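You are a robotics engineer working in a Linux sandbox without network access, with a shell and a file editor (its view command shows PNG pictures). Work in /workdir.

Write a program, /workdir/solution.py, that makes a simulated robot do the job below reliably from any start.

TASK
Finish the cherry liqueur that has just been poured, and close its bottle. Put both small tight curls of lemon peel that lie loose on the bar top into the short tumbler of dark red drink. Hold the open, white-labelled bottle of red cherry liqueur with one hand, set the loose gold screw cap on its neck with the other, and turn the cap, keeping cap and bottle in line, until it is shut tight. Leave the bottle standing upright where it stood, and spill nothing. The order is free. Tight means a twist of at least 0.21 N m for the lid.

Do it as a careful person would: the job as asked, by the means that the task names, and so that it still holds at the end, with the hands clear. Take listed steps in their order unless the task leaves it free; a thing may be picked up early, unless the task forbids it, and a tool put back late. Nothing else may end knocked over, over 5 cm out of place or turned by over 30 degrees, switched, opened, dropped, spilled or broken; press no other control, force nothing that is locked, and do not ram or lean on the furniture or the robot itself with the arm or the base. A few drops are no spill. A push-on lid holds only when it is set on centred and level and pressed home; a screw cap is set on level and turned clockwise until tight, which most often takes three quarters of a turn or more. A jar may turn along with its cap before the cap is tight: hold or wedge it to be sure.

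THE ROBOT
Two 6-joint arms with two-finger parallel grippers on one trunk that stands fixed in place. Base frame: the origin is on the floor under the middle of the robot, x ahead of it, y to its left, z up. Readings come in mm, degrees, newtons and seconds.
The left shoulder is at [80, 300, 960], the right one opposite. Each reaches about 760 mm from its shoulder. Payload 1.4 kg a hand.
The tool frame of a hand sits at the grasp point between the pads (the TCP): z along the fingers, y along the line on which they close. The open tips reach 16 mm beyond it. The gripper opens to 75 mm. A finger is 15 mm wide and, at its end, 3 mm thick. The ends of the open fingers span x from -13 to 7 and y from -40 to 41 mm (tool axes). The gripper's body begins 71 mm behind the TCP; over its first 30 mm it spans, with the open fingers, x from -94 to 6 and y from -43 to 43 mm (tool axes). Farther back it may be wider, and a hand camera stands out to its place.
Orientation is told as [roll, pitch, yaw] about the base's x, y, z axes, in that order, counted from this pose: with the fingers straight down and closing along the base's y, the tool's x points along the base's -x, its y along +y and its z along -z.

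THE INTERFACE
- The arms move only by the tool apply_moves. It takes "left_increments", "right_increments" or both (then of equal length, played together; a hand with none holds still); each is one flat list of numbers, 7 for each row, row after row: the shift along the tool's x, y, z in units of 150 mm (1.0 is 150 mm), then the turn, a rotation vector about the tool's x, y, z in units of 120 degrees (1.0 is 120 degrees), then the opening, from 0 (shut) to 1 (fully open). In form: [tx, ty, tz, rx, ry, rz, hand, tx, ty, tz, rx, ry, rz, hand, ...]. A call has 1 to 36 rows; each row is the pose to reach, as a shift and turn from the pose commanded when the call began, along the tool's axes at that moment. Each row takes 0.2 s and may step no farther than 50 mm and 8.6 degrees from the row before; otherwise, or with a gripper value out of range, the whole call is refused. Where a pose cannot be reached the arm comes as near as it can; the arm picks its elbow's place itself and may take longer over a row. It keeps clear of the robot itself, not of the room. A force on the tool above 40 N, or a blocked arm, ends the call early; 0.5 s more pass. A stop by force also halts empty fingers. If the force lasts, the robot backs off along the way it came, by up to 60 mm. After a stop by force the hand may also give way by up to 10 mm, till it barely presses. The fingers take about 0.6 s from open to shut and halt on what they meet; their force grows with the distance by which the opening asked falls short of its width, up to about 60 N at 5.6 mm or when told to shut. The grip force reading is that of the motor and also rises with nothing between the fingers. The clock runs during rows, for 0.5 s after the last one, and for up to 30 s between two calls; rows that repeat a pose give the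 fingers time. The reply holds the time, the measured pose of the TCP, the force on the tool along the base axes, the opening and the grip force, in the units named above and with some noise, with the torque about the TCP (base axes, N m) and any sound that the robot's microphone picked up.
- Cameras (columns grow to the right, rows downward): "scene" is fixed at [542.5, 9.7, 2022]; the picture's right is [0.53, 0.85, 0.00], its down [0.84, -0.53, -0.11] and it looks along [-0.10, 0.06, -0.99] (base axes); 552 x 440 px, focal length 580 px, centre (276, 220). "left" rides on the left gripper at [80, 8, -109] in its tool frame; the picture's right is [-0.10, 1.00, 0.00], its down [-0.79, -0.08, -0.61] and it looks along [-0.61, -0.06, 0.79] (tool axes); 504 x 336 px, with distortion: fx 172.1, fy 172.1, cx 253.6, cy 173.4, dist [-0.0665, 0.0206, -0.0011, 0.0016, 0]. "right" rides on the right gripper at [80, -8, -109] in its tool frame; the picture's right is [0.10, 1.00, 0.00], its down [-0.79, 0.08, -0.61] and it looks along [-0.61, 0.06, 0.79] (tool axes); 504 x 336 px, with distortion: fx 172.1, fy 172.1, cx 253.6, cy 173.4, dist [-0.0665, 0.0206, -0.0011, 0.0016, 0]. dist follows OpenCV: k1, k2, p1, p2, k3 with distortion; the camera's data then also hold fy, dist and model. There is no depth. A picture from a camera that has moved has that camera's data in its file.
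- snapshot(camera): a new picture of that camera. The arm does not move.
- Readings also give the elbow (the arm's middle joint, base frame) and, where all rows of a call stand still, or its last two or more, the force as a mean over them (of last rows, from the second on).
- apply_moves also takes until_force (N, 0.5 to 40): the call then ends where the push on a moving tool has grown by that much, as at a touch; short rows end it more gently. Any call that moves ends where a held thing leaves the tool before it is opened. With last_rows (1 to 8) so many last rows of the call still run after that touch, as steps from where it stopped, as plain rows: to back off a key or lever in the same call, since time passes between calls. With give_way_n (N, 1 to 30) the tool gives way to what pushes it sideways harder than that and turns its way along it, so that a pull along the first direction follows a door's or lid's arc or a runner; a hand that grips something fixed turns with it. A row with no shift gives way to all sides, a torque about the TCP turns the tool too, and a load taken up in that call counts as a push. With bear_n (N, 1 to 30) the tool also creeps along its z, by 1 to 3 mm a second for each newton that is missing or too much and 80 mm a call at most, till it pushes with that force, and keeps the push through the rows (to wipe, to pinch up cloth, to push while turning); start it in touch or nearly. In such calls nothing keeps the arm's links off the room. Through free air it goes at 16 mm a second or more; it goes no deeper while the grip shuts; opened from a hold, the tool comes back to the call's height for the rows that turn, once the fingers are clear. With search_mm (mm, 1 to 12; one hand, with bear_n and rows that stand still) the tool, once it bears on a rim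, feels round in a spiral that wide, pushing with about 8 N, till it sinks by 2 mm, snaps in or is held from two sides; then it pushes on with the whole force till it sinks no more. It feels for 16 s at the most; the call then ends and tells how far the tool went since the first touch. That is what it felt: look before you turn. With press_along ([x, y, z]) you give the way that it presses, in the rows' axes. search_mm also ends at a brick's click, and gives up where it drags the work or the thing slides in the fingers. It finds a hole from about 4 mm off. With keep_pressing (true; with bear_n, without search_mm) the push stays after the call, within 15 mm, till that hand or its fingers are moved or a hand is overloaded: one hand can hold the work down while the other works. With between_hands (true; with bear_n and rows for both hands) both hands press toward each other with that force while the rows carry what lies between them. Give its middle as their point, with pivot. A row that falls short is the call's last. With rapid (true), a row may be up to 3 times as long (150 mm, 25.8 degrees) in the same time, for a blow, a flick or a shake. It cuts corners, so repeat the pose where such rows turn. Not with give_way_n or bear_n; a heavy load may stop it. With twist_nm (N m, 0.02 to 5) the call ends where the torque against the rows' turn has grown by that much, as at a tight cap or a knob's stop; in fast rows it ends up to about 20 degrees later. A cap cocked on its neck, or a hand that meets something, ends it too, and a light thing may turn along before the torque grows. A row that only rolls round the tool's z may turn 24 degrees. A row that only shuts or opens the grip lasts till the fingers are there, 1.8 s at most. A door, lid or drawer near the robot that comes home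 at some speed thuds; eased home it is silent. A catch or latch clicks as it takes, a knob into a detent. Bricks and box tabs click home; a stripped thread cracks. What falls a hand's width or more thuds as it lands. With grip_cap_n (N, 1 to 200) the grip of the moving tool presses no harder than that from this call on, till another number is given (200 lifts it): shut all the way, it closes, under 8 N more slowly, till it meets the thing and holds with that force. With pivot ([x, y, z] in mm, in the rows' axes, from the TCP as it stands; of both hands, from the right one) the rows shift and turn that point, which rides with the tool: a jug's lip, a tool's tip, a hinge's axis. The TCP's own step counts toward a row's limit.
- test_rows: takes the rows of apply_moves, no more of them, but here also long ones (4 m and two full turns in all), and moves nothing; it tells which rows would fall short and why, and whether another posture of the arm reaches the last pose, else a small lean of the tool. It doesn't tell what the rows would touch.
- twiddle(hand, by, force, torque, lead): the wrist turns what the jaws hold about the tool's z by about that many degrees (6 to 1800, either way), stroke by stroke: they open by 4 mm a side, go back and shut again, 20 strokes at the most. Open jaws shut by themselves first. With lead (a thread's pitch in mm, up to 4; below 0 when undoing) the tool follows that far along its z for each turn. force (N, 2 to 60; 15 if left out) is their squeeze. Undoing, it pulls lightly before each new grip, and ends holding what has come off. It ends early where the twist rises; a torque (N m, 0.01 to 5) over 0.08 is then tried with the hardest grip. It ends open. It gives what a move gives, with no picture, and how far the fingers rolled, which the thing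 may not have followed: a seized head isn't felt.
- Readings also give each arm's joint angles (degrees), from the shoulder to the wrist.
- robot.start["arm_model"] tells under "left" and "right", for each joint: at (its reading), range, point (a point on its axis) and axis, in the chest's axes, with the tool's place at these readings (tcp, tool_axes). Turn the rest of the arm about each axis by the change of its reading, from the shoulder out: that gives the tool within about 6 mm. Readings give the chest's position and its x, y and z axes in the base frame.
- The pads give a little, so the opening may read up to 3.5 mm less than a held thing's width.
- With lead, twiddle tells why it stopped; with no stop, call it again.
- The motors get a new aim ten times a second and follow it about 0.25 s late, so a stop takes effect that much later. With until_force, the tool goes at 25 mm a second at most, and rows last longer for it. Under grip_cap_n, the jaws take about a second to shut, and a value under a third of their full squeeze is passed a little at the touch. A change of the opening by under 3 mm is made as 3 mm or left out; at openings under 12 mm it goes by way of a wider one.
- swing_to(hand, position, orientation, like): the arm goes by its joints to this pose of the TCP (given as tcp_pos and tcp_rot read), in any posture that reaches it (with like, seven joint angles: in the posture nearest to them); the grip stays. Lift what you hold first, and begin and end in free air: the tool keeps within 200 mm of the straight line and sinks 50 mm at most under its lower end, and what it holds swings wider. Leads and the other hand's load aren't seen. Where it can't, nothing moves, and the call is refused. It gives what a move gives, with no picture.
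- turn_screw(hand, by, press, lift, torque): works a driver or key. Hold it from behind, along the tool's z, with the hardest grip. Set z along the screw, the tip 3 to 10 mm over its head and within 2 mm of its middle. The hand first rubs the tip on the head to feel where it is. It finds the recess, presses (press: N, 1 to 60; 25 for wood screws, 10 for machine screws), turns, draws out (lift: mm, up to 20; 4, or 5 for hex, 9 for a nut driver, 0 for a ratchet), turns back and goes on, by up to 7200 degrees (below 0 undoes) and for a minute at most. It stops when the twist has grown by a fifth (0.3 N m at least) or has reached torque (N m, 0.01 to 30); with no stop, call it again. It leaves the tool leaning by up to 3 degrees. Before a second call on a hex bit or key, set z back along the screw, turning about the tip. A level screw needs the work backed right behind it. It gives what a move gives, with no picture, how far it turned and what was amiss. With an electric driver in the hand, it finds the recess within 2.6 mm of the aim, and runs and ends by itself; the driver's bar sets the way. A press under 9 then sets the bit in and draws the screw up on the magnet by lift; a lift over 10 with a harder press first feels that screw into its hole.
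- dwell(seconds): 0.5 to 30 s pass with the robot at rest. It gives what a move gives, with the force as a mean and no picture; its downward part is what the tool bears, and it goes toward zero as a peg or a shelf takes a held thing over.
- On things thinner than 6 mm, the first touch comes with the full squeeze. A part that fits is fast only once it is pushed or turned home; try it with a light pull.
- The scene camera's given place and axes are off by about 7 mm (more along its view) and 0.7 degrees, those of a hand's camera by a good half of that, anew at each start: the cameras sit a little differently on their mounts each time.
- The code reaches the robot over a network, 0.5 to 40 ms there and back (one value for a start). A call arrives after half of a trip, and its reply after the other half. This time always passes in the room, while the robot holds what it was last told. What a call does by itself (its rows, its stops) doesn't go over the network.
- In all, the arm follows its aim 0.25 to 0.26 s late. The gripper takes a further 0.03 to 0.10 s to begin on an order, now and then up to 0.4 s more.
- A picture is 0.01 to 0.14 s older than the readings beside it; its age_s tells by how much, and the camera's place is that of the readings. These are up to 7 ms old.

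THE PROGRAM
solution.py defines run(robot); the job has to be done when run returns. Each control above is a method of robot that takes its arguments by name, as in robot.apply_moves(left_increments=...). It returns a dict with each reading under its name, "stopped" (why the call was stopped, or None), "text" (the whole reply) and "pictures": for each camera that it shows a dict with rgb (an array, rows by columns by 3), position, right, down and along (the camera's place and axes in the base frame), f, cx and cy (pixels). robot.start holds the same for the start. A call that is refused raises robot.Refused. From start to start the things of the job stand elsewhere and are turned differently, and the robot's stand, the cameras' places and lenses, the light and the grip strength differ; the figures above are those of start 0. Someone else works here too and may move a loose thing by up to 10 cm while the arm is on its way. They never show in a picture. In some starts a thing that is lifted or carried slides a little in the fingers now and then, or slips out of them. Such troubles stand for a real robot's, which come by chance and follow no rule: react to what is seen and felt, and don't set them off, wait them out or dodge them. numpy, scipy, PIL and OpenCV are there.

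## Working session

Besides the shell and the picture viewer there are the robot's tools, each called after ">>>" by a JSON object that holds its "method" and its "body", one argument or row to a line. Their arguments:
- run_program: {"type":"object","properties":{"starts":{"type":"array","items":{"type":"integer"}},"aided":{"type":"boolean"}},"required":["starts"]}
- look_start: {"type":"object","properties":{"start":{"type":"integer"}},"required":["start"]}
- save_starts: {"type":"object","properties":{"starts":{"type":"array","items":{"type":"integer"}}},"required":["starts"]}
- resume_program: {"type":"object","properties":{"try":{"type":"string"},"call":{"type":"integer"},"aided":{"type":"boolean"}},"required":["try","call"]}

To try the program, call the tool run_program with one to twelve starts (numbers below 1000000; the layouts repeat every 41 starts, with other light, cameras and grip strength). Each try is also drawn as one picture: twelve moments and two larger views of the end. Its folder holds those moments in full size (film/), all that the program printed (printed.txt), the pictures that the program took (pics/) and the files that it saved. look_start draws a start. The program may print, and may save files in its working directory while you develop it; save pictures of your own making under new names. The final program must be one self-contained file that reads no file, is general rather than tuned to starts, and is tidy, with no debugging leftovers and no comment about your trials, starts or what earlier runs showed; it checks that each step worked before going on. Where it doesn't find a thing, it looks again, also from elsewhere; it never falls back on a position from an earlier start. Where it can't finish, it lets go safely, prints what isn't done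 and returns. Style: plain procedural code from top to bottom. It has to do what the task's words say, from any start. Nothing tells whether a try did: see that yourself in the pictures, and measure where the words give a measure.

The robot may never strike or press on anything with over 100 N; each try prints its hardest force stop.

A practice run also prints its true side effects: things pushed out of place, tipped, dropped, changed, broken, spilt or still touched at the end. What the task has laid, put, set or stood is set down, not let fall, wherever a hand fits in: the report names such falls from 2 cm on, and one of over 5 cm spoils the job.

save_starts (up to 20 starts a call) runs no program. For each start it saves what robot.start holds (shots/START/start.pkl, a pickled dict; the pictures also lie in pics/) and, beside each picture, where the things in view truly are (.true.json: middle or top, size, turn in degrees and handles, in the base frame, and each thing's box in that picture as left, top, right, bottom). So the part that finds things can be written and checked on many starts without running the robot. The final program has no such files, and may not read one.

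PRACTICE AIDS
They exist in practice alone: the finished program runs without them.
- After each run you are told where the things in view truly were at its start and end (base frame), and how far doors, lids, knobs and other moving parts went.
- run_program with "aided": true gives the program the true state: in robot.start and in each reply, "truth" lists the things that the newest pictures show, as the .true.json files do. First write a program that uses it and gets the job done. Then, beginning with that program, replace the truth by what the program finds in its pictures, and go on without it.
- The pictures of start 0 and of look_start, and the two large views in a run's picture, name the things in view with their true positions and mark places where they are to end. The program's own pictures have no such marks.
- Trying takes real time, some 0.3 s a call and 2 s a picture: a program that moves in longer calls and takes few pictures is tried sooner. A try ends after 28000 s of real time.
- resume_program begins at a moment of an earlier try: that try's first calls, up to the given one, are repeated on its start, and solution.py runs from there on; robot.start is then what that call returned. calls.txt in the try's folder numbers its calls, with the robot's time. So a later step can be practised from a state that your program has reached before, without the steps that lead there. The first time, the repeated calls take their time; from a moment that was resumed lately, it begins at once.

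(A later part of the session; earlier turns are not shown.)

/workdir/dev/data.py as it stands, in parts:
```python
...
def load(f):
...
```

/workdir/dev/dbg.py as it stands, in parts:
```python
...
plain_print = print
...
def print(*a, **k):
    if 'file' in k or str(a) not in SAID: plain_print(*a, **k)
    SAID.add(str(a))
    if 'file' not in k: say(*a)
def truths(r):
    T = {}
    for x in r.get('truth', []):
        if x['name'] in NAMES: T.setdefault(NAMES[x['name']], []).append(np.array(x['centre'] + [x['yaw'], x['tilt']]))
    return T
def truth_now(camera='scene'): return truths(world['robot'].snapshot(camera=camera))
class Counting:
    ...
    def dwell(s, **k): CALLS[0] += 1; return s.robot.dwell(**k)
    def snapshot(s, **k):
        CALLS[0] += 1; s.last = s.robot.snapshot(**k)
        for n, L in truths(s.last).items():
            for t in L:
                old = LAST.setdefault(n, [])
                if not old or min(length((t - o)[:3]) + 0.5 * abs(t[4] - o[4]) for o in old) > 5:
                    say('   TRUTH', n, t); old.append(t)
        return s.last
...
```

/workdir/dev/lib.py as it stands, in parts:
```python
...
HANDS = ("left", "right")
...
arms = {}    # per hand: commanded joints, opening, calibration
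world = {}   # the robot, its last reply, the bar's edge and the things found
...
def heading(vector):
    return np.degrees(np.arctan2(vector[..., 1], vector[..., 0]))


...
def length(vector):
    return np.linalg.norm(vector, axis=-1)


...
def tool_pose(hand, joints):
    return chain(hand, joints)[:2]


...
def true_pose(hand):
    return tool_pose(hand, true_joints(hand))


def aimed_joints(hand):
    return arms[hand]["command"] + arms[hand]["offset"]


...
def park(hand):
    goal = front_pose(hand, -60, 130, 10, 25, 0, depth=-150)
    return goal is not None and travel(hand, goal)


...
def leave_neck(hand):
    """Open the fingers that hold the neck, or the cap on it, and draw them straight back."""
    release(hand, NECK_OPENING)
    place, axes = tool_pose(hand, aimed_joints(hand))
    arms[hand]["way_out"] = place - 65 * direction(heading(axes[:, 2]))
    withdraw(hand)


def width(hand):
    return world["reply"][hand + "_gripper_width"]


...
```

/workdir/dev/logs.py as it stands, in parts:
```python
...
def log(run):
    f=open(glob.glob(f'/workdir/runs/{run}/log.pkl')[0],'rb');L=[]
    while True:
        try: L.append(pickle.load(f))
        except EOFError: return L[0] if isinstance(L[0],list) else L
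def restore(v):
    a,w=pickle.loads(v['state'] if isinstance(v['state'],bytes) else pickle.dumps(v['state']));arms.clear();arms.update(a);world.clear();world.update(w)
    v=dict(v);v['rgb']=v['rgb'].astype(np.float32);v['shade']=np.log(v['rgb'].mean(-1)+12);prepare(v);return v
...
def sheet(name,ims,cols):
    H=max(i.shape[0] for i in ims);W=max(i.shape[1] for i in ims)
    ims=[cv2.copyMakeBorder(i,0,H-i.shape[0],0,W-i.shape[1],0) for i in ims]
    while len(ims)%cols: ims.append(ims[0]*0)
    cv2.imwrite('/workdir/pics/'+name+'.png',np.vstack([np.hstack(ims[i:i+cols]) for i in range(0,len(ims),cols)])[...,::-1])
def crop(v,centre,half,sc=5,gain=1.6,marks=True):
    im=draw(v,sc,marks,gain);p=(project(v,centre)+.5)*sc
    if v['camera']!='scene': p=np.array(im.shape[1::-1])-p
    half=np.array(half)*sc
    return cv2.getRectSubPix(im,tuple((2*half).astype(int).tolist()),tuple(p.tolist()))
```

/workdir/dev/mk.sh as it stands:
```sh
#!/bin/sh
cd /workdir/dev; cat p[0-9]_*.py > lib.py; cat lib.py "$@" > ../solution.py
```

```bash
cd /workdir/dev; grep -h -E "settle|grasp (bottle|curl)|seated .*calls" ../runs/033_start56/detail.txt ../runs/033_start57/detail.txt| sed 's/  */ /g' | cut -c1-150; grep turn ../runs/033_start56/detail.txt | sed 's/  */ /g' | cut -d' ' -f4- | cut -c1-60 | paste - - 
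```

```text
[42 61] settle right q [ 16. 16. 98. 44. 79. -23.] [ 0.3 -0. 0.9]
[43 64] grasp curl 2 right w 15.2 F 6.6 tcp [ 441.7 -171.2 935.4]
[53 79] settle right q [27. 31. 78. 6. 90. -0.] [-1. 1.4 -2.8] [-0.2 -0.8 -1. ]
[66 101] settle right q [37. 40. 68. 33. 99. 11.] [1.1 0.8 1.1] [0. 0.1 0.9]
[67 103] grasp curl 1 right w 15.2 F 5.6 tcp [519.2 31.3 934.5]
[78 122] settle right q [27. 31. 78. 6. 90. -0.] [ 1.1 0.4 -1.7] [-0.8 -0.2 -2.1] [-0.4 0.2 0.3]
[123 193] settle left q [ 6. 20. 91. 44. 90. 0.] [-1.6 0.7 -1. ] [ 1.8 -0.8 1. ] [-1.3 0.2 -1.1]
[129 203] settle left q [ 3. 7. 107. 41. 90. -0.] [-0.4 0.5 0.1]
[142 231] settle right q [ 44. 69. 29. -26. 90. 0.] [-0.3 -0.4 2.4] [ 0.4 1.5 -2.5] [-0.1 -1.2 0.6]
[143 232] grasp bottle right w 26.0 F 52.2 tcp [ 608.9 238. 1107.6]
[149 244] settle left q [ 3. -14. 158. -37. 90. -0.] [ 0.1 0.3 -1.1]
[156 262] settle left q [ 5. 16. 63. 29. 90. 0.] [ 0.1 0.3 -2.6] [ 0.2 -0.6 -0.6]
[160 272] settle left q [ 5. 16. 65. 27. 90. 0.] [ 0.8 0.6 -3.7] [-0.6 -1. -0.1] [0.4 0.2 2. ]
[174 317] seated 17 calls, shift [-3.6 1.4 0. ] height 247.0013702556273
[178 323] settle left q [ 11. 15. 72. 22. 109. 7.] [-0.4 0.1 -0.9]
[187 337] settle left q [ 11. 15. 72. 22. 109. 7.] [-0.4 0. -1.2]
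[198 357] settle left q [ 11. 15. 72. 22. 109. 7.] [-0.6 -1.7 -2.5] [-0.5 1.7 1.2] [ 1.2 -1.1 -0.4]
[209 378] settle left q [ 11. 15. 72. 22. 109. 7.] [-0.3 -1. -1.4] [-0.8 -0.4 2.6] [ 1.7 0.8 -3.6]
[220 398] settle left q [ 11. 15. 72. 22. 109. 7.] [-0.9 -0.6 1.2] [ 1. 0.4 -3.7] [-1.2 -1. 1.4]
[231 419] settle left q [ 11. 15. 72. 22. 109. 7.] [-0.6 -0.8 -2.7] [0.5 0.3 2.6] [-0.5 0.3 -1.5]
[239 430] settle left q [ 11. 15. 72. 22. 109. 7.] [-0.3 -0.6 -0.9]
[42 63] settle right q [ 25. 35. 68. 68. 113. 68.] [ 0.4 -0.6 0.7]
[43 66] grasp curl 1 right w 15.2 F 6.6 tcp [ 482.1 -138.3 935. ]
[52 78] settle right q [ 7. 13. 86. 66. 90. -0.] [-0.2 -0.1 -1. ]
[65 101] settle right q [-13. 41. 64. 50. 129. 54.] [-0.1 0.4 1.6] [-0.7 -1.2 0.4]
[66 104] grasp curl 2 right w 15.4 F 7.1 tcp [ 554.9 -496. 934.4]
[75 118] settle right q [ 7. 13. 86. 66. 90. -0.] [-0.4 0.5 -1.3]
[122 188] settle right q [ 22. 28. 94. -43. 110. -4.] [-0. -0.6 1.4] [ 0.6 -0.5 -3.3] [-1.1 0.7 -2.7]
[123 189] grasp bottle right w 26.8 F 59.9 tcp [ 661.4 -121. 1107.1]
[165 260] settle left q [30. 37. 66. 52. 90. 0.] [ 0.6 -0.1 -1.2]
[171 271] settle left q [40. 32. 74. 49. 90. -0.] [-0.3 -0.2 -1.3]
[182 286] settle left q [ 27. 35. 85. -47. 38. 13.] [-0. 0.2 -0.9]
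[183 287] grasp bottle left w 26.4 F 59.6 tcp [ 533. -90.6 1108.9]
[189 301] settle right q [ 38. 12. 144. -56. 90. -0.] [-0.6 0.1 -0.7]
[196 317] settle right q [24. 3. 87. 10. 90. -0.] [ 0.4 -0.5 -1.9] [ 0.1 -0.1 -0.3]
[199 324] settle right q [24. 3. 88. 9. 90. -0.] [ 0.3 -0.4 -1.4] [-0.2 0.1 0. ]
[210 360] seated 13 calls, shift [ 0.1 -4.2 0. ] height 246.36385504856094
[215 371] settle right q [ 6. 26. 58. 36. 20. -29.] [ 2.3 0.2 -2.6] [-0.5 -0.9 0. ]
[228 395] settle right q [ 6. 26. 58. 36. 20. -29.] [ 0.4 -0.7 -2.1] [-0.1 -0.6 2.2] [ 1.9 1.3 -2.6]
[239 412] settle right q [ 6. 26. 58. 36. 20. -29.] [ 1.1 -0.3 0.7]
[252 436] settle right q [ 6. 26. 58. 36. 20. -29.] [ 2.1 -0.8 -2.1] [-1.6 0.5 0.4] [ 0.4 -0.5 -1.7]
[265 460] settle right q [ 6. 26. 58. 36. 20. -29.] [ 3.1 -1.9 -2.4] [-3. 1. 1.6] [-0. -0.3 -2.2]
[313 537] settle right q [ 31. 5. 125. -51. 112. -4.] [ 4.8 -0.8 -0.4] [ 0.2 -0.6 -1.6] [-0.6 0.2 1.2]
[314 538] grasp bottle right w 25.8 F 60.0 tcp [ 529.1 -96.3 1110.7]
10.0 M 0.09 -0.01 30.4 [ 608.9 242.3 1166.8]	20.0 M 0.08 0.00 30.4 [ 608.3 242.9 1166.5]
30.0 M 0.11 0.03 30.7 [ 608.4 243.3 1166.2]	40.0 M 0.15 0.04 30.7 [ 608.2 241.9 1166.1]
50.0 M 0.13 0.01 30.4 [ 608.3 243.3 1166.1]	60.0 M 0.10 -0.05 30.7 [ 608.5 242.7 1167.1]
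70.0 M 0.08 -0.01 30.7 [ 608.9 242.6 1166.7]	80.0 M 0.13 0.03 30.7 [ 607.5 242.9 1166.2]
90.0 M 0.13 -0.01 30.7 [ 608.3 243. 1166.1]	100.0 M 0.15 -0.05 30.7 [ 608.8 242.5 1165.8]
110.0 M 0.12 -0.08 30.7 [ 609.9 242.6 1167.5]	120.0 M 0.05 0.00 30.7 [ 609.9 242.5 1167. ]
130.0 M 0.08 0.02 30.7 [ 608.8 243. 1166.9]	140.0 M 0.13 0.03 30.7 [ 608.6 243. 1166.4]
150.0 M 0.08 -0.04 30.7 [ 608.8 242.7 1166.4]	160.0 M 0.09 -0.02 30.4 [ 611. 242.9 1164. ]
170.0 M 0.04 0.01 30.4 [ 610.9 242.8 1163.7]	180.0 M 0.08 -0.01 30.4 [ 609.7 243. 1164.1]
190.0 M 0.14 -0.01 30.4 [ 609.2 243. 1163.5]	200.0 M 0.04 0.04 30.4 [ 609.2 242.5 1163.3]
210.0 M 0.14 -0.03 30.4 [ 608. 242.8 1169.7]	220.0 M 0.06 -0.03 30.4 [ 608.4 242.8 1169.2]
230.0 M 0.06 -0.01 30.4 [ 607.3 243.4 1169.2]	240.0 M 0.13 -0.02 30.4 [ 607.6 243.1 1169. ]
250.0 M 0.07 -0.02 30.4 [ 607.4 243.2 1168.5]	260.0 M 0.26 -0.09 30.4 [ 608.6 243.5 1166.3]
270.0 M 0.33 -0.17 30.4 [ 608.9 243.1 1166.5]	280.0 M 0.37 -0.27 30.4 [ 608.1 244.2 1165.9]
290.0 M 0.75 -0.55 30.4 [ 609.1 244.6 1165.6]	300.0 M 0.69 -0.43 30.4 [ 608.1 243.8 1167.4]
```

```bash
cd /workdir/dev; grep -v turn ../runs/033_start56/detail.txt | tail -9 | cut -c1-140; sed -n 238,256p ../runs/033_start56/calls.txt | tr '\n' ';'; ls ../runs/033_start56 ../runs/033_start56/film
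```

```text
[231 419]     settle left q [ 11.  15.  72.  22. 109.   7.] [-0.6 -0.8 -2.7] [0.5 0.3 2.6] [-0.5  0.3 -1.5]
[232 420]   grasp cap left w 30.4 F 51.7 tcp [ 605.8  243.1 1167.2]
[239 430]     settle left q [ 11.  15.  72.  22. 109.   7.] [-0.3 -0.6 -0.9]
[240 432]   grasp cap left w 30.4 F 51.8 tcp [ 605.9  243.2 1167.7]
[249 450] survey
[251 452]    TRUTH bottle [ 599.  250. 1046.   30.    0.]
[251 452]    TRUTH cap [ 599.  250. 1165. -176.    0.]
[276 484]   found {'bottle': [3.0, 0.0], 'tumbler': [1.0, -0.0]} capped True
[276 484] Done.
238 427.0 s apply_moves;239 430.5 s apply_moves;240 432.0 s apply_moves;241 433.1 s apply_moves;242 434.0 s apply_moves;243 435.7 s apply_moves;244 436.6 s apply_moves;245 438.3 s apply_moves;246 442.3 s apply_moves;247 443.2 s apply_moves;248 449.2 s apply_moves;249 450.1 s apply_moves;250 452.2 s apply_moves;251 452.2 s snapshot;252 455.4 s apply_moves;253 455.4 s snapshot;254 457.6 s apply_moves;255 457.6 s snapshot;256 460.2 s apply_moves;../runs/033_start56:
calls.txt
detail.txt
film
film.png
log.pkl
pics
printed.txt
settle.pkl
solution.py

../runs/033_start56/film:
00_0s.png
01_23s.png
02_51s.png
03_76s.png
04_103s.png
05_130s.png
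06_171s.png
07_217s.png
08_258s.png
09_323s.png
10_421s.png
11_484s.png
```

View /workdir/runs/033_start56/film.png

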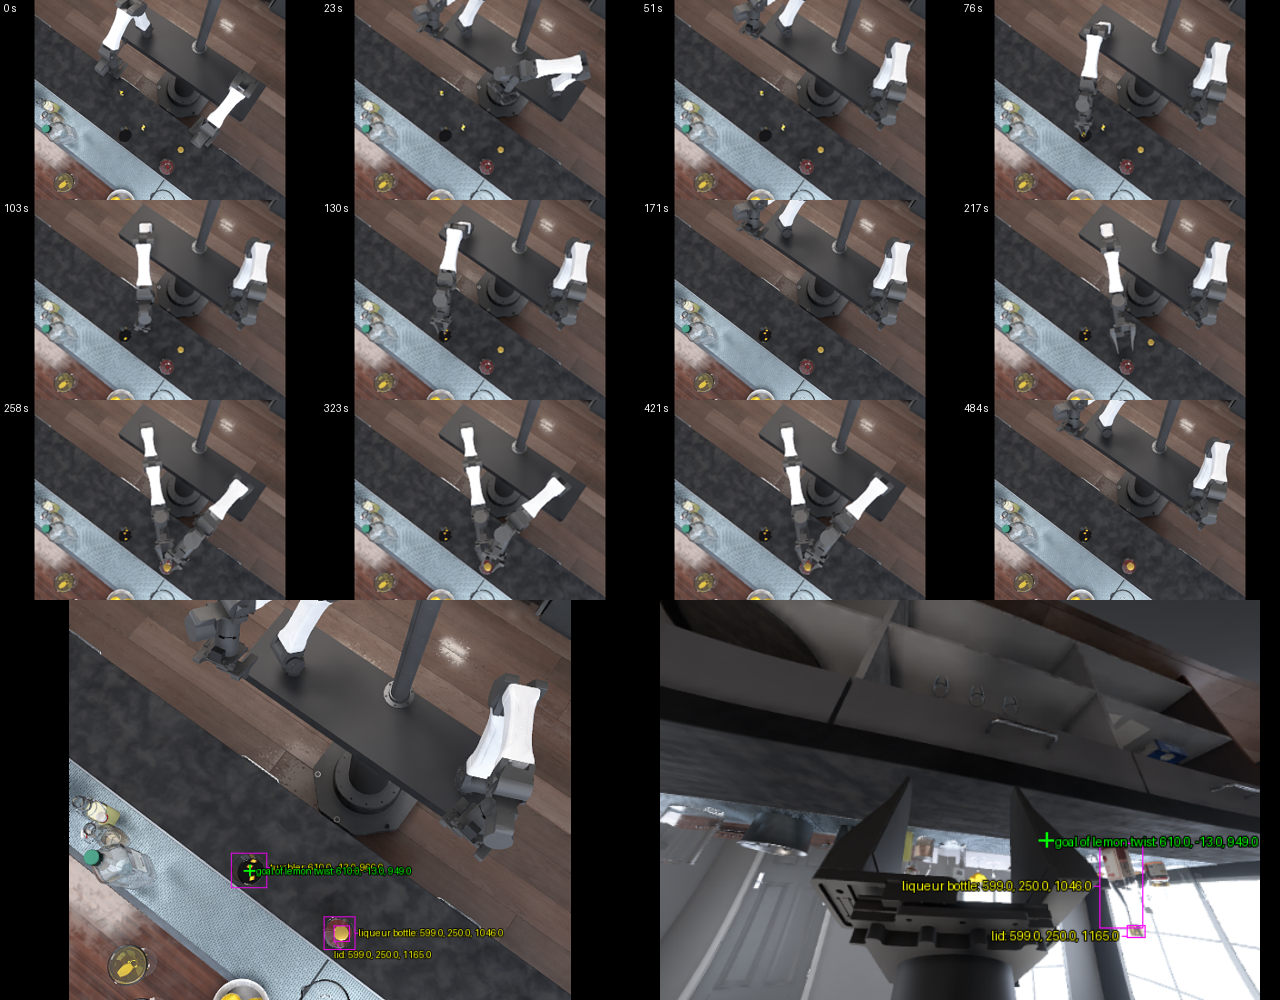

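```bash
cd /workdir/dev; for c in 143 160 174 209 231 240 241 242 243 244 245 246; do echo -n "$c "; done; cat > e17.py <<'E'
def run(robot):
    T = truths(robot.snapshot(camera='scene')); plain_print(T.get('bottle'), T.get('cap'), [np.array(robot.start[h + '_force']) for h in HANDS])
E
sh mk.sh dbg.py e17.py
```

```text
143 160 174 209 231 240 241 242 243 244 245 246 
```

>>> {"method": "resume_program", "body": {
  "try": "033_start56",
  "call": 242,
  "aided": true
}}

```text
start 56: the program ran to its end; ended at 434 s after 1 calls; force stops 0; side effects: liqueur bottle is still touched; picture: runs/034_start56/film.png
truly, at the start (base frame, mm): lemon twist middle [443.0, -173.0, 928.0], turned 49.0 degrees; tumbler middle [610.0, -13.0, 966.0], turned 14.0 degrees; lemon twist middle [522.0, 31.0, 928.0], turned -163.0 degrees; liqueur bottle middle [608.0, 242.0, 1046.0], turned 32.0 degrees; lid middle [500.0, 250.0, 931.0], turned 90.0 degrees; middle bar drawer middle [553.0, -200.0, 771.0], slid to 0.0 (shut 0.0, open 320.0); left bar drawer middle [553.0, 490.0, 771.0], slid to 0.0 (shut 0.0, open 320.0); lemon juice bottle middle [720.0, -406.0, 1014.0], turned 100.0 degrees; lemon juice bottle stopper middle [721.0, -370.0, 1029.0], turned to -157.3 degrees (shut 0.0, open 180.0)
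truly, at the end (base frame, mm): tumbler middle [610.0, -13.0, 966.0], turned 14.0 degrees; lemon twist middle [593.0, -25.0, 940.0], turned 0.0 degrees; liqueur bottle middle [608.0, 242.0, 1047.0], turned 28.0 degrees; lid middle [608.0, 243.0, 1166.0], turned -179.0 degrees; lemon reamer middle [755.0, 325.0, 951.0], turned -90.0 degrees; lemon middle [865.0, 194.0, 953.0]; lemon dish middle [880.0, 170.0, 939.0], turned 90.0 degrees; lemon middle [888.0, 145.0, 951.0]; empty swing-top bottle middle [745.0, 534.0, 1014.0], turned -90.0 degrees; left bar drawer middle [553.0, 490.0, 771.0], slid to 0.0 (shut 0.0, open 320.0)
truly, parts that move: middle bar drawer slides from 0 (shut) to 320 (open) mm: 0 at the start, 0 to 0 on the way, 0 at the end; left bar drawer slides from 0 (shut) to 320 (open) mm: 0 at the start, 0 to 0 on the way, 0 at the end; lemon juice bottle stopper turns from 0 (shut) to 180 (open) degrees: -157.3 at the start, -157.3 to -157.3 on the way, -157.3 at the end; lemon juice bottle lever turns from 0 (shut) to 135 (open) degrees: 24.3 at the start, 24.3 to 24.3 on the way, 24.3 at the end; lemon juice bottle bail turns from 0 (shut) to 170 (open) degrees: 168.1 at the start, 168.1 to 168.1 on the way, 168.1 at the end; honey syrup bottle lever turns from 0 (shut) to 135 (open) degrees: 25 at the start, 25 to 25 on the way, 25 at the end; honey syrup bottle stopper turns from 0 (shut) to 180 (open) degrees: -63.8 at the start, -63.8 to -63.8 on the way, -63.8 at the end
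[array([ 608.,  242., 1047.,   28.,    0.])] [array([ 608.,  243., 1166., -179.,    0.])] [array([ 2.5, -1.3,  2. ]), array([-2.2, -2.9, -0.1])]
```

```bash
cd /workdir/dev; cat > e17.py <<'E'
def run(robot):
    f = open('/workdir/runs/033_start56/log.pkl', 'rb')
    while True:
        v = pickle.load(f)
        if v['tag'] == 'seated': break
    a, w = pickle.loads(v['state']); arms.update(a); world.update(w, robot=Counting(robot)); world['reply'] = world['robot'].dwell(seconds=0.5)
    plain_print(true_pose('right')[0], tool_pose('right', aimed_joints('right'))[0], width('left'), true_pose('left')[0])
    f0 = follow
    def f(h, path, step=40.0, **k):
        r = f0(h, path, step, **k); T = truth_now()
        plain_print(h, 'aim', tool_pose(h, aimed_joints(h))[0], 'at', true_pose(h)[0], T.get('bottle'), world['reply']['text'][:0])
        return r
    globals()['follow'] = f
    leave_neck('right'); park('right')
E
sh mk.sh dbg.py e17.py
```

```text
(no output)
```

>>> {"method": "resume_program", "body": {
  "try": "033_start56",
  "call": 243,
  "aided": true
}}

```text
start 56: the program ran to its end; ended at 445 s after 7 calls; force stops 0; side effects: none; picture: runs/035_start56/film.png
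truly, at the start (base frame, mm): lemon twist middle [443.0, -173.0, 928.0], turned 49.0 degrees; tumbler middle [610.0, -13.0, 966.0], turned 14.0 degrees; lemon twist middle [522.0, 31.0, 928.0], turned -163.0 degrees; liqueur bottle middle [608.0, 242.0, 1046.0], turned 32.0 degrees; lid middle [500.0, 250.0, 931.0], turned 90.0 degrees; middle bar drawer middle [553.0, -200.0, 771.0], slid to 0.0 (shut 0.0, open 320.0); left bar drawer middle [553.0, 490.0, 771.0], slid to 0.0 (shut 0.0, open 320.0); lemon juice bottle middle [720.0, -406.0, 1014.0], turned 100.0 degrees; lemon juice bottle stopper middle [721.0, -370.0, 1029.0], turned to -157.3 degrees (shut 0.0, open 180.0)
truly, at the end (base frame, mm): tumbler middle [610.0, -13.0, 966.0], turned 14.0 degrees; liqueur bottle middle [599.0, 250.0, 1046.0], turned 30.0 degrees; lid middle [599.0, 250.0, 1165.0], turned -176.0 degrees; lemon reamer middle [755.0, 325.0, 951.0], turned -90.0 degrees; empty swing-top bottle stopper middle [745.0, 534.0, 1113.0], turned to 0.0 degrees (shut 0.0, open 180.0); empty swing-top bottle bail middle [745.0, 534.0, 1093.0], turned to -0.0 degrees (shut 0.0, open 170.0); empty swing-top bottle lever middle [738.0, 534.0, 1068.0], turned to -0.0 degrees (shut 0.0, open 135.0); empty swing-top bottle middle [745.0, 534.0, 1014.0], turned -90.0 degrees; lemon middle [865.0, 194.0, 953.0]; lemon dish middle [880.0, 170.0, 939.0], turned 90.0 degrees; lemon middle [888.0, 145.0, 951.0]
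truly, parts that move: middle bar drawer slides from 0 (shut) to 320 (open) mm: 0 at the start, 0 to 0 on the way, 0 at the end; left bar drawer slides from 0 (shut) to 320 (open) mm: 0 at the start, 0 to 0 on the way, 0 at the end; lemon juice bottle stopper turns from 0 (shut) to 180 (open) degrees: -157.3 at the start, -157.3 to -157.3 on the way, -157.3 at the end; empty swing-top bottle lever turns from 0 (shut) to 135 (open) degrees: -0 at the start, -0 to -0 on the way, -0 at the end; empty swing-top bottle stopper turns from 0 (shut) to 180 (open) degrees: 0 at the start, 0 to 0 on the way, 0 at the end; empty swing-top bottle bail turns from 0 (shut) to 170 (open) degrees: -0 at the start, -0 to -0 on the way, -0 at the end
[ 600.9  245.5 1107.8] [ 608.5  237.2 1112.9] 60.5 [ 546.   247.  1175.1]
right aim [ 608.5  237.2 1112.9] at [ 604.6  241.6 1108.9] [array([ 599.,  250., 1046.,   30.,    0.])] 
right aim [ 561.7  192.  1112.9] at [ 563.   197.5 1100.5] [array([ 599.,  250., 1046.,   30.,    0.])] 
right aim [ 228.1 -352.7 1050. ] at [ 228.5 -354.2 1053.1] [array([ 599.,  250., 1046.,   30.,    0.])]
```

```bash
cd /workdir/dev; grep -E "locate curl|grasp curl|TRUTH curl .* 92[89]|settle.*" ../runs/031_start54/detail.txt | head -12 | cut -c1-120; python - <<'E'
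from logs import *
ims=[]
for r in ('031_start57','033_start57','031_start54','031_start63'):
    L=[v for v in log(r) if v['tag'].startswith(('near curl','held curl'))][2:4]
    for v in L:
        v=restore(v);h=v['camera'];p,R=tool_pose(h,v['arms'][h]+arms[h]['offset']);T=[t for t in v['truth'].get('curl',[]) if t[2]<935]
        if T:
            t=min(T,key=lambda t:length(t[:3]-p));print(r,v['tag'],'tcp',p,'pitch',round(np.degrees(np.arccos(-R[2,2]))),'rel',round((t[3]-heading(R[:,1]))%180),'tilt',round(np.degrees(np.arcsin(R[2,1]))),'local',(t[:3]-p)@R)
        ims.append(crop(v,p+R@[0,0,15],(80,70),2.4,1.5,False))
sheet('a',ims,4)
E
```

```text
[10 12]    TRUTH curl [ 709. -269.  928.   73.  166.]
[10 12]    TRUTH curl [ 611. -156.  928.   64.  166.]
[39 50]   locate curl 2 right err [-2.3  1. ] old [-0.2  0.4]
[43 60]   grasp curl 2 right w 14.6 F 7.8 tcp [ 606.1 -158.2  934.5]
[63 91]   locate curl 1 right err [-3.5  0.2] old [-0.6  1. ]
[69 108]   grasp curl 1 right w 0.0 F 38.2 tcp [ 702.1 -269.5  937.1]
[77 120]    TRUTH curl [ 727. -265.  928.   13.  166.]
[106 159]   locate curl 1 right err [-7.6  1.1] old [-1.   1.4]
[112 175]   grasp curl 1 right w 15.6 F 2.5 tcp [ 713.  -264.3  932.4]
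031_start57 near curl 2 tcp [ 555.  -490.2  996.1] pitch 44 rel 71 tilt 0 local [46.6  2.6 49.7]
031_start57 near curl 1 tcp [ 505.  -603.8  998.1] pitch 40 rel 66 tilt 0 local [43.4  1.2 55.1]
033_start57 near curl 2 tcp [ 554.  -490.2  997. ] pitch 45 rel 71 tilt 0 local [47.3  3.5 50.3]
033_start57 held curl 2 tcp [ 554.9 -496.   934.4] pitch 45 rel 89 tilt 0 local [6.7 4.  2.3]
031_start54 near curl 1 tcp [ 661.4 -276.7  981.3] pitch 46 rel 148 tilt -7 local [ 4.2  1.7 71.7]
031_start54 near curl 1 tcp [ 676.9 -268.1  977.8] pitch 50 rel 100 tilt 0 local [ 5.5  0.4 70.5]
031_start63 near curl 1 tcp [552.9 -10.2 978.3] pitch 45 rel 153 tilt 0 local [ 0.2 -0.2 70.9]
031_start63 held curl 1 tcp [572.3 -55.8 941.7] pitch 46 rel 159 tilt 1 local [10.1  6.2  6.5]
```

View /workdir/pics/a.png

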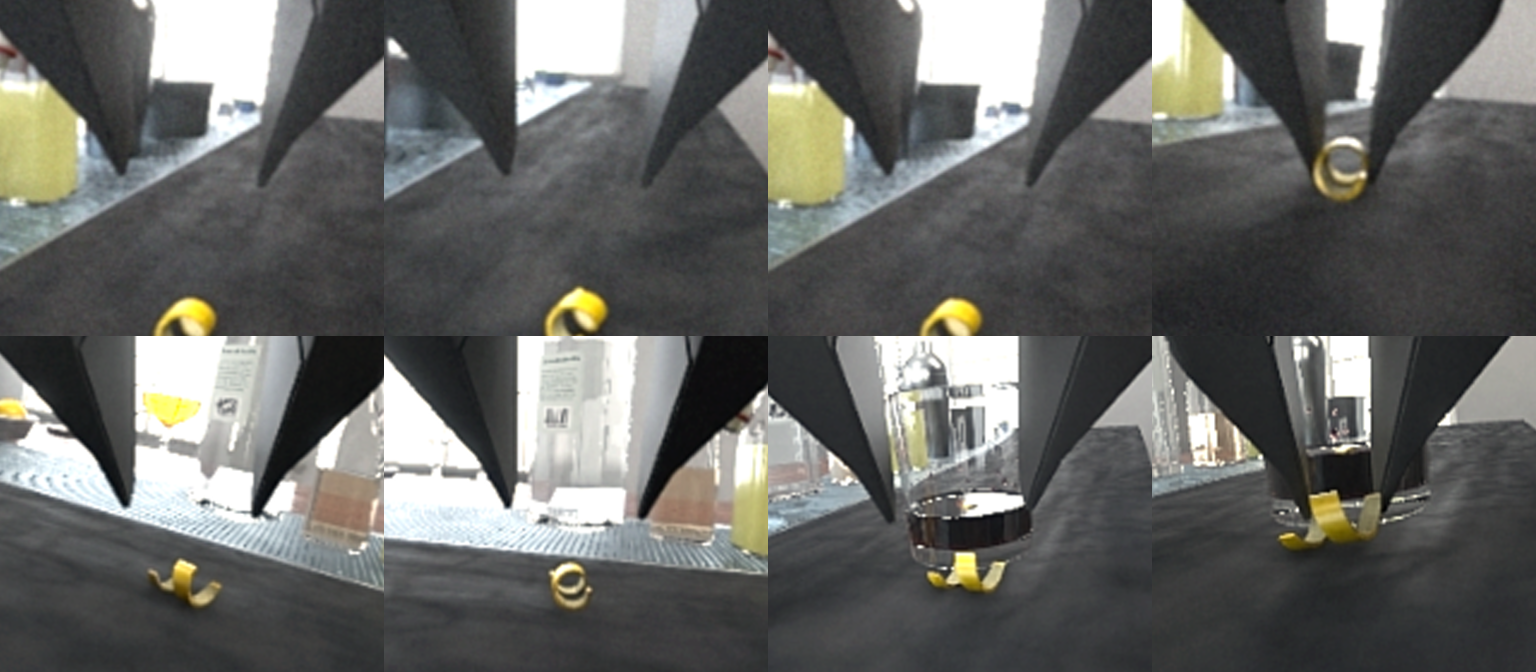

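```bash
cd /workdir/dev; cat e15.py; ls ../runs/028* ../runs/029*; tail -5 ../runs/029_start39/detail.txt | cut -c1-200
```

```text
def run(robot):
    begin(Counting(robot))
    world["bar_heading"], world["bar_edge"] = find_bar(make_view("scene", robot.start["pictures"]["scene"]))
    for hand in HANDS: leave_start(hand)
    look_round()
    rnd = np.random.default_rng(int(world['bar_edge'] + world['things']['bottle'][1]))
    trials = [(rel, p, 0) for rel in range(0, 180, 10) for p in (28, 48)]; GRIPS['curl'] = (3, 6, 36); RES = {}
    rnd.shuffle(trials); trials = [tuple(t) for t in trials]
    hand = 'right'
    spots = free_spots('x', (110, 140), 70); homes = sorted(spots, key=lambda s: length(s - [470, -200, 920]))
    home = homes[0]; print('home', home)
    globals()['note'] = lambda *a: None
    def planner(place, axis, rel, p, t):
        yaw, roll = grid(bearing(hand, place) + np.arange(-85, 86, 3), np.arange(-90, 91, 5) if t else [0]); c = aim(yaw, p, roll)[..., 1]
        miss = np.abs((axis - heading(c) - rel + 90) % 180 - 90) + np.abs(np.degrees(np.arcsin(np.abs(c[:, 2]))) - t)
        k = miss < 5
        if not k.any(): return NO_PLAN
        return plan_approach(hand, at_height(place, 8), PINCH_POINT, (yaw[k], p, roll[k], 90), miss[k], CURL_OPENING, 2, 8, ignore=('bar', 'curl 1'))
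    for n in range(48):
        if not trials: break
        T = truth_now(hand).get('curl', []); T = [t for t in T if 900 < t[2] < 940] or [t for t in truth_now().get('curl', []) if 900 < t[2] < 940]
        if not T: park(hand); continue
        t = min(T, key=lambda t: length(t[:3] - home)); place = at_height(t[:3], 0)
        for k in loose_curls(): del world['things'][k]
        world['things']['curl 1'] = place; world['curl_axes']['curl 1'] = t[3]
        plan = NO_PLAN
        for trial in trials:
            plan = planner(place, t[3], *trial)
            if plan is not NO_PLAN: trials.remove(trial); break
        else: trial = None; plan = plan_pinch(hand, 'curl 1', place, axis=t[3])
        if plan is NO_PLAN: print('lost', t); break
        try:
            pick(plan, 'curl 1'); w = width(hand)
            follow(hand, aimed_joints(hand) + rocking(np.full(8, 3.))); require(holds(hand), 'shaken out')
            u = min(truth_now(hand)['curl'], key=lambda u: -u[2]); p, R = true_pose(hand)
            if trial: RES[trial] = '%.0f(%d,%d)' % (width(hand), *((u[:3] - p) @ R)[[0, 2]])
            yaw = bearing(hand, home) + np.arange(-70, 71, 10.)
            put(plan_approach(hand, at_height(home, 10), PINCH_POINT, (yaw, 30, 0, 90), rnd.uniform(0, 30, len(yaw)), CURL_OPENING, 2, 8, ignore=('bar',)), home)
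        except RuntimeError as e:
            release(hand, CURL_OPENING); withdraw(hand)
            RES[trial or (999, n, 0)] = 'FAIL' + str(e)[4:14] + str([int(length(u[:3] - t[:3])) for u in truth_now(hand).get('curl', [])])
    print('left', trials); print(*[f'{k[0]}/{k[1]}:{v}' for k, v in sorted(RES.items())])
../runs/028_start21:
calls.txt
detail.txt
film
film.png
log.pkl
pics
printed.txt
solution.py

../runs/028_start27:
calls.txt
detail.txt
film
film.png
log.pkl
pics
printed.txt
solution.py

../runs/029_start27:
calls.txt
detail.txt
film
film.png
log.pkl
pics
printed.txt
solution.py

../runs/029_start39:
calls.txt
detail.txt
film
film.png
log.pkl
pics
printed.txt
solution.py
[632 1156]   locate curl 1 right err [-0.8 -1.6] old [0. 0.]
[636 1166]   grasp curl 1 right w 0.0 F 18.1 tcp [ 555.8 -216.3  933.4]
[639 1168]    TRUTH curl [ 530. -206.  928.  109.  166.]
[639 1168] left []
[639 1168] 0/28:FAILfingers mi[21, 189] 0/48:23(-6,9) 10/28:23(-4,7) 10/48:FAILfingers mi[31, 216] 20/28:24(2,6) 20/48:23(0,7) 30/28:22(2,6) 30/48:23(0,9) 40/28:23(1,8) 40/48:23(-1,10) 50/28:23(2,7) 5
```

```bash
cd /workdir/dev; ls; wc -l p[0-9]_*.py dbg.py; cat mk.sh
```

```text
all.pkl
cal.pkl
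calv.pkl
cam.py
curls.pkl
d.sh
data.py
dbg.py
e1.py
e10.py
e11.py
e12.py
e13.py
e14.py
e15.py
e16.py
e17.py
e2.py
e3.py
e4.py
e5.py
e6.py
e7.py
e8.py
e9.py
ed.py
ends.pkl
fake.py
fing.pkl
fshift.pkl
kin.py
lib.py
logs.py
m.sh
mk.sh
mock.py
mont.py
mot.py
o1.txt
o2.txt
old
p1_base.py
p2_camera.py
p3_travel.py
p4_calib.py
p5_find.py
p6_plan.py
p7_look.py
p8_act.py
p9_cap.py
t1.py
t10.py
t11.py
t12.py
t13.py
t14.py
t15.py
t16.py
t17.py
t18.py
t19.py
t2.py
t20.py
t21.py
t22.py
t23.py
t24.py
t25.py
t26.py
t27.py
t28.py
t29.py
t3.py
t30.py
t31.py
t32.py
t33.py
t34.py
t35.py
t36.py
t37.py
t38.py
t39.py
t4.py
t40.py
t41.py
t42.py
t43.py
t44.py
t5.py
t6.py
t7.py
t8.py
t9.py
ver.pkl
  385 p1_base.py
   72 p2_camera.py
  117 p3_travel.py
  122 p4_calib.py
  234 p5_find.py
  218 p6_plan.py
  107 p7_look.py
  215 p8_act.py
  153 p9_cap.py
   92 dbg.py
 1715 total
#!/bin/sh
cd /workdir/dev; cat p[0-9]_*.py > lib.py; cat lib.py "$@" > ../solution.py
```

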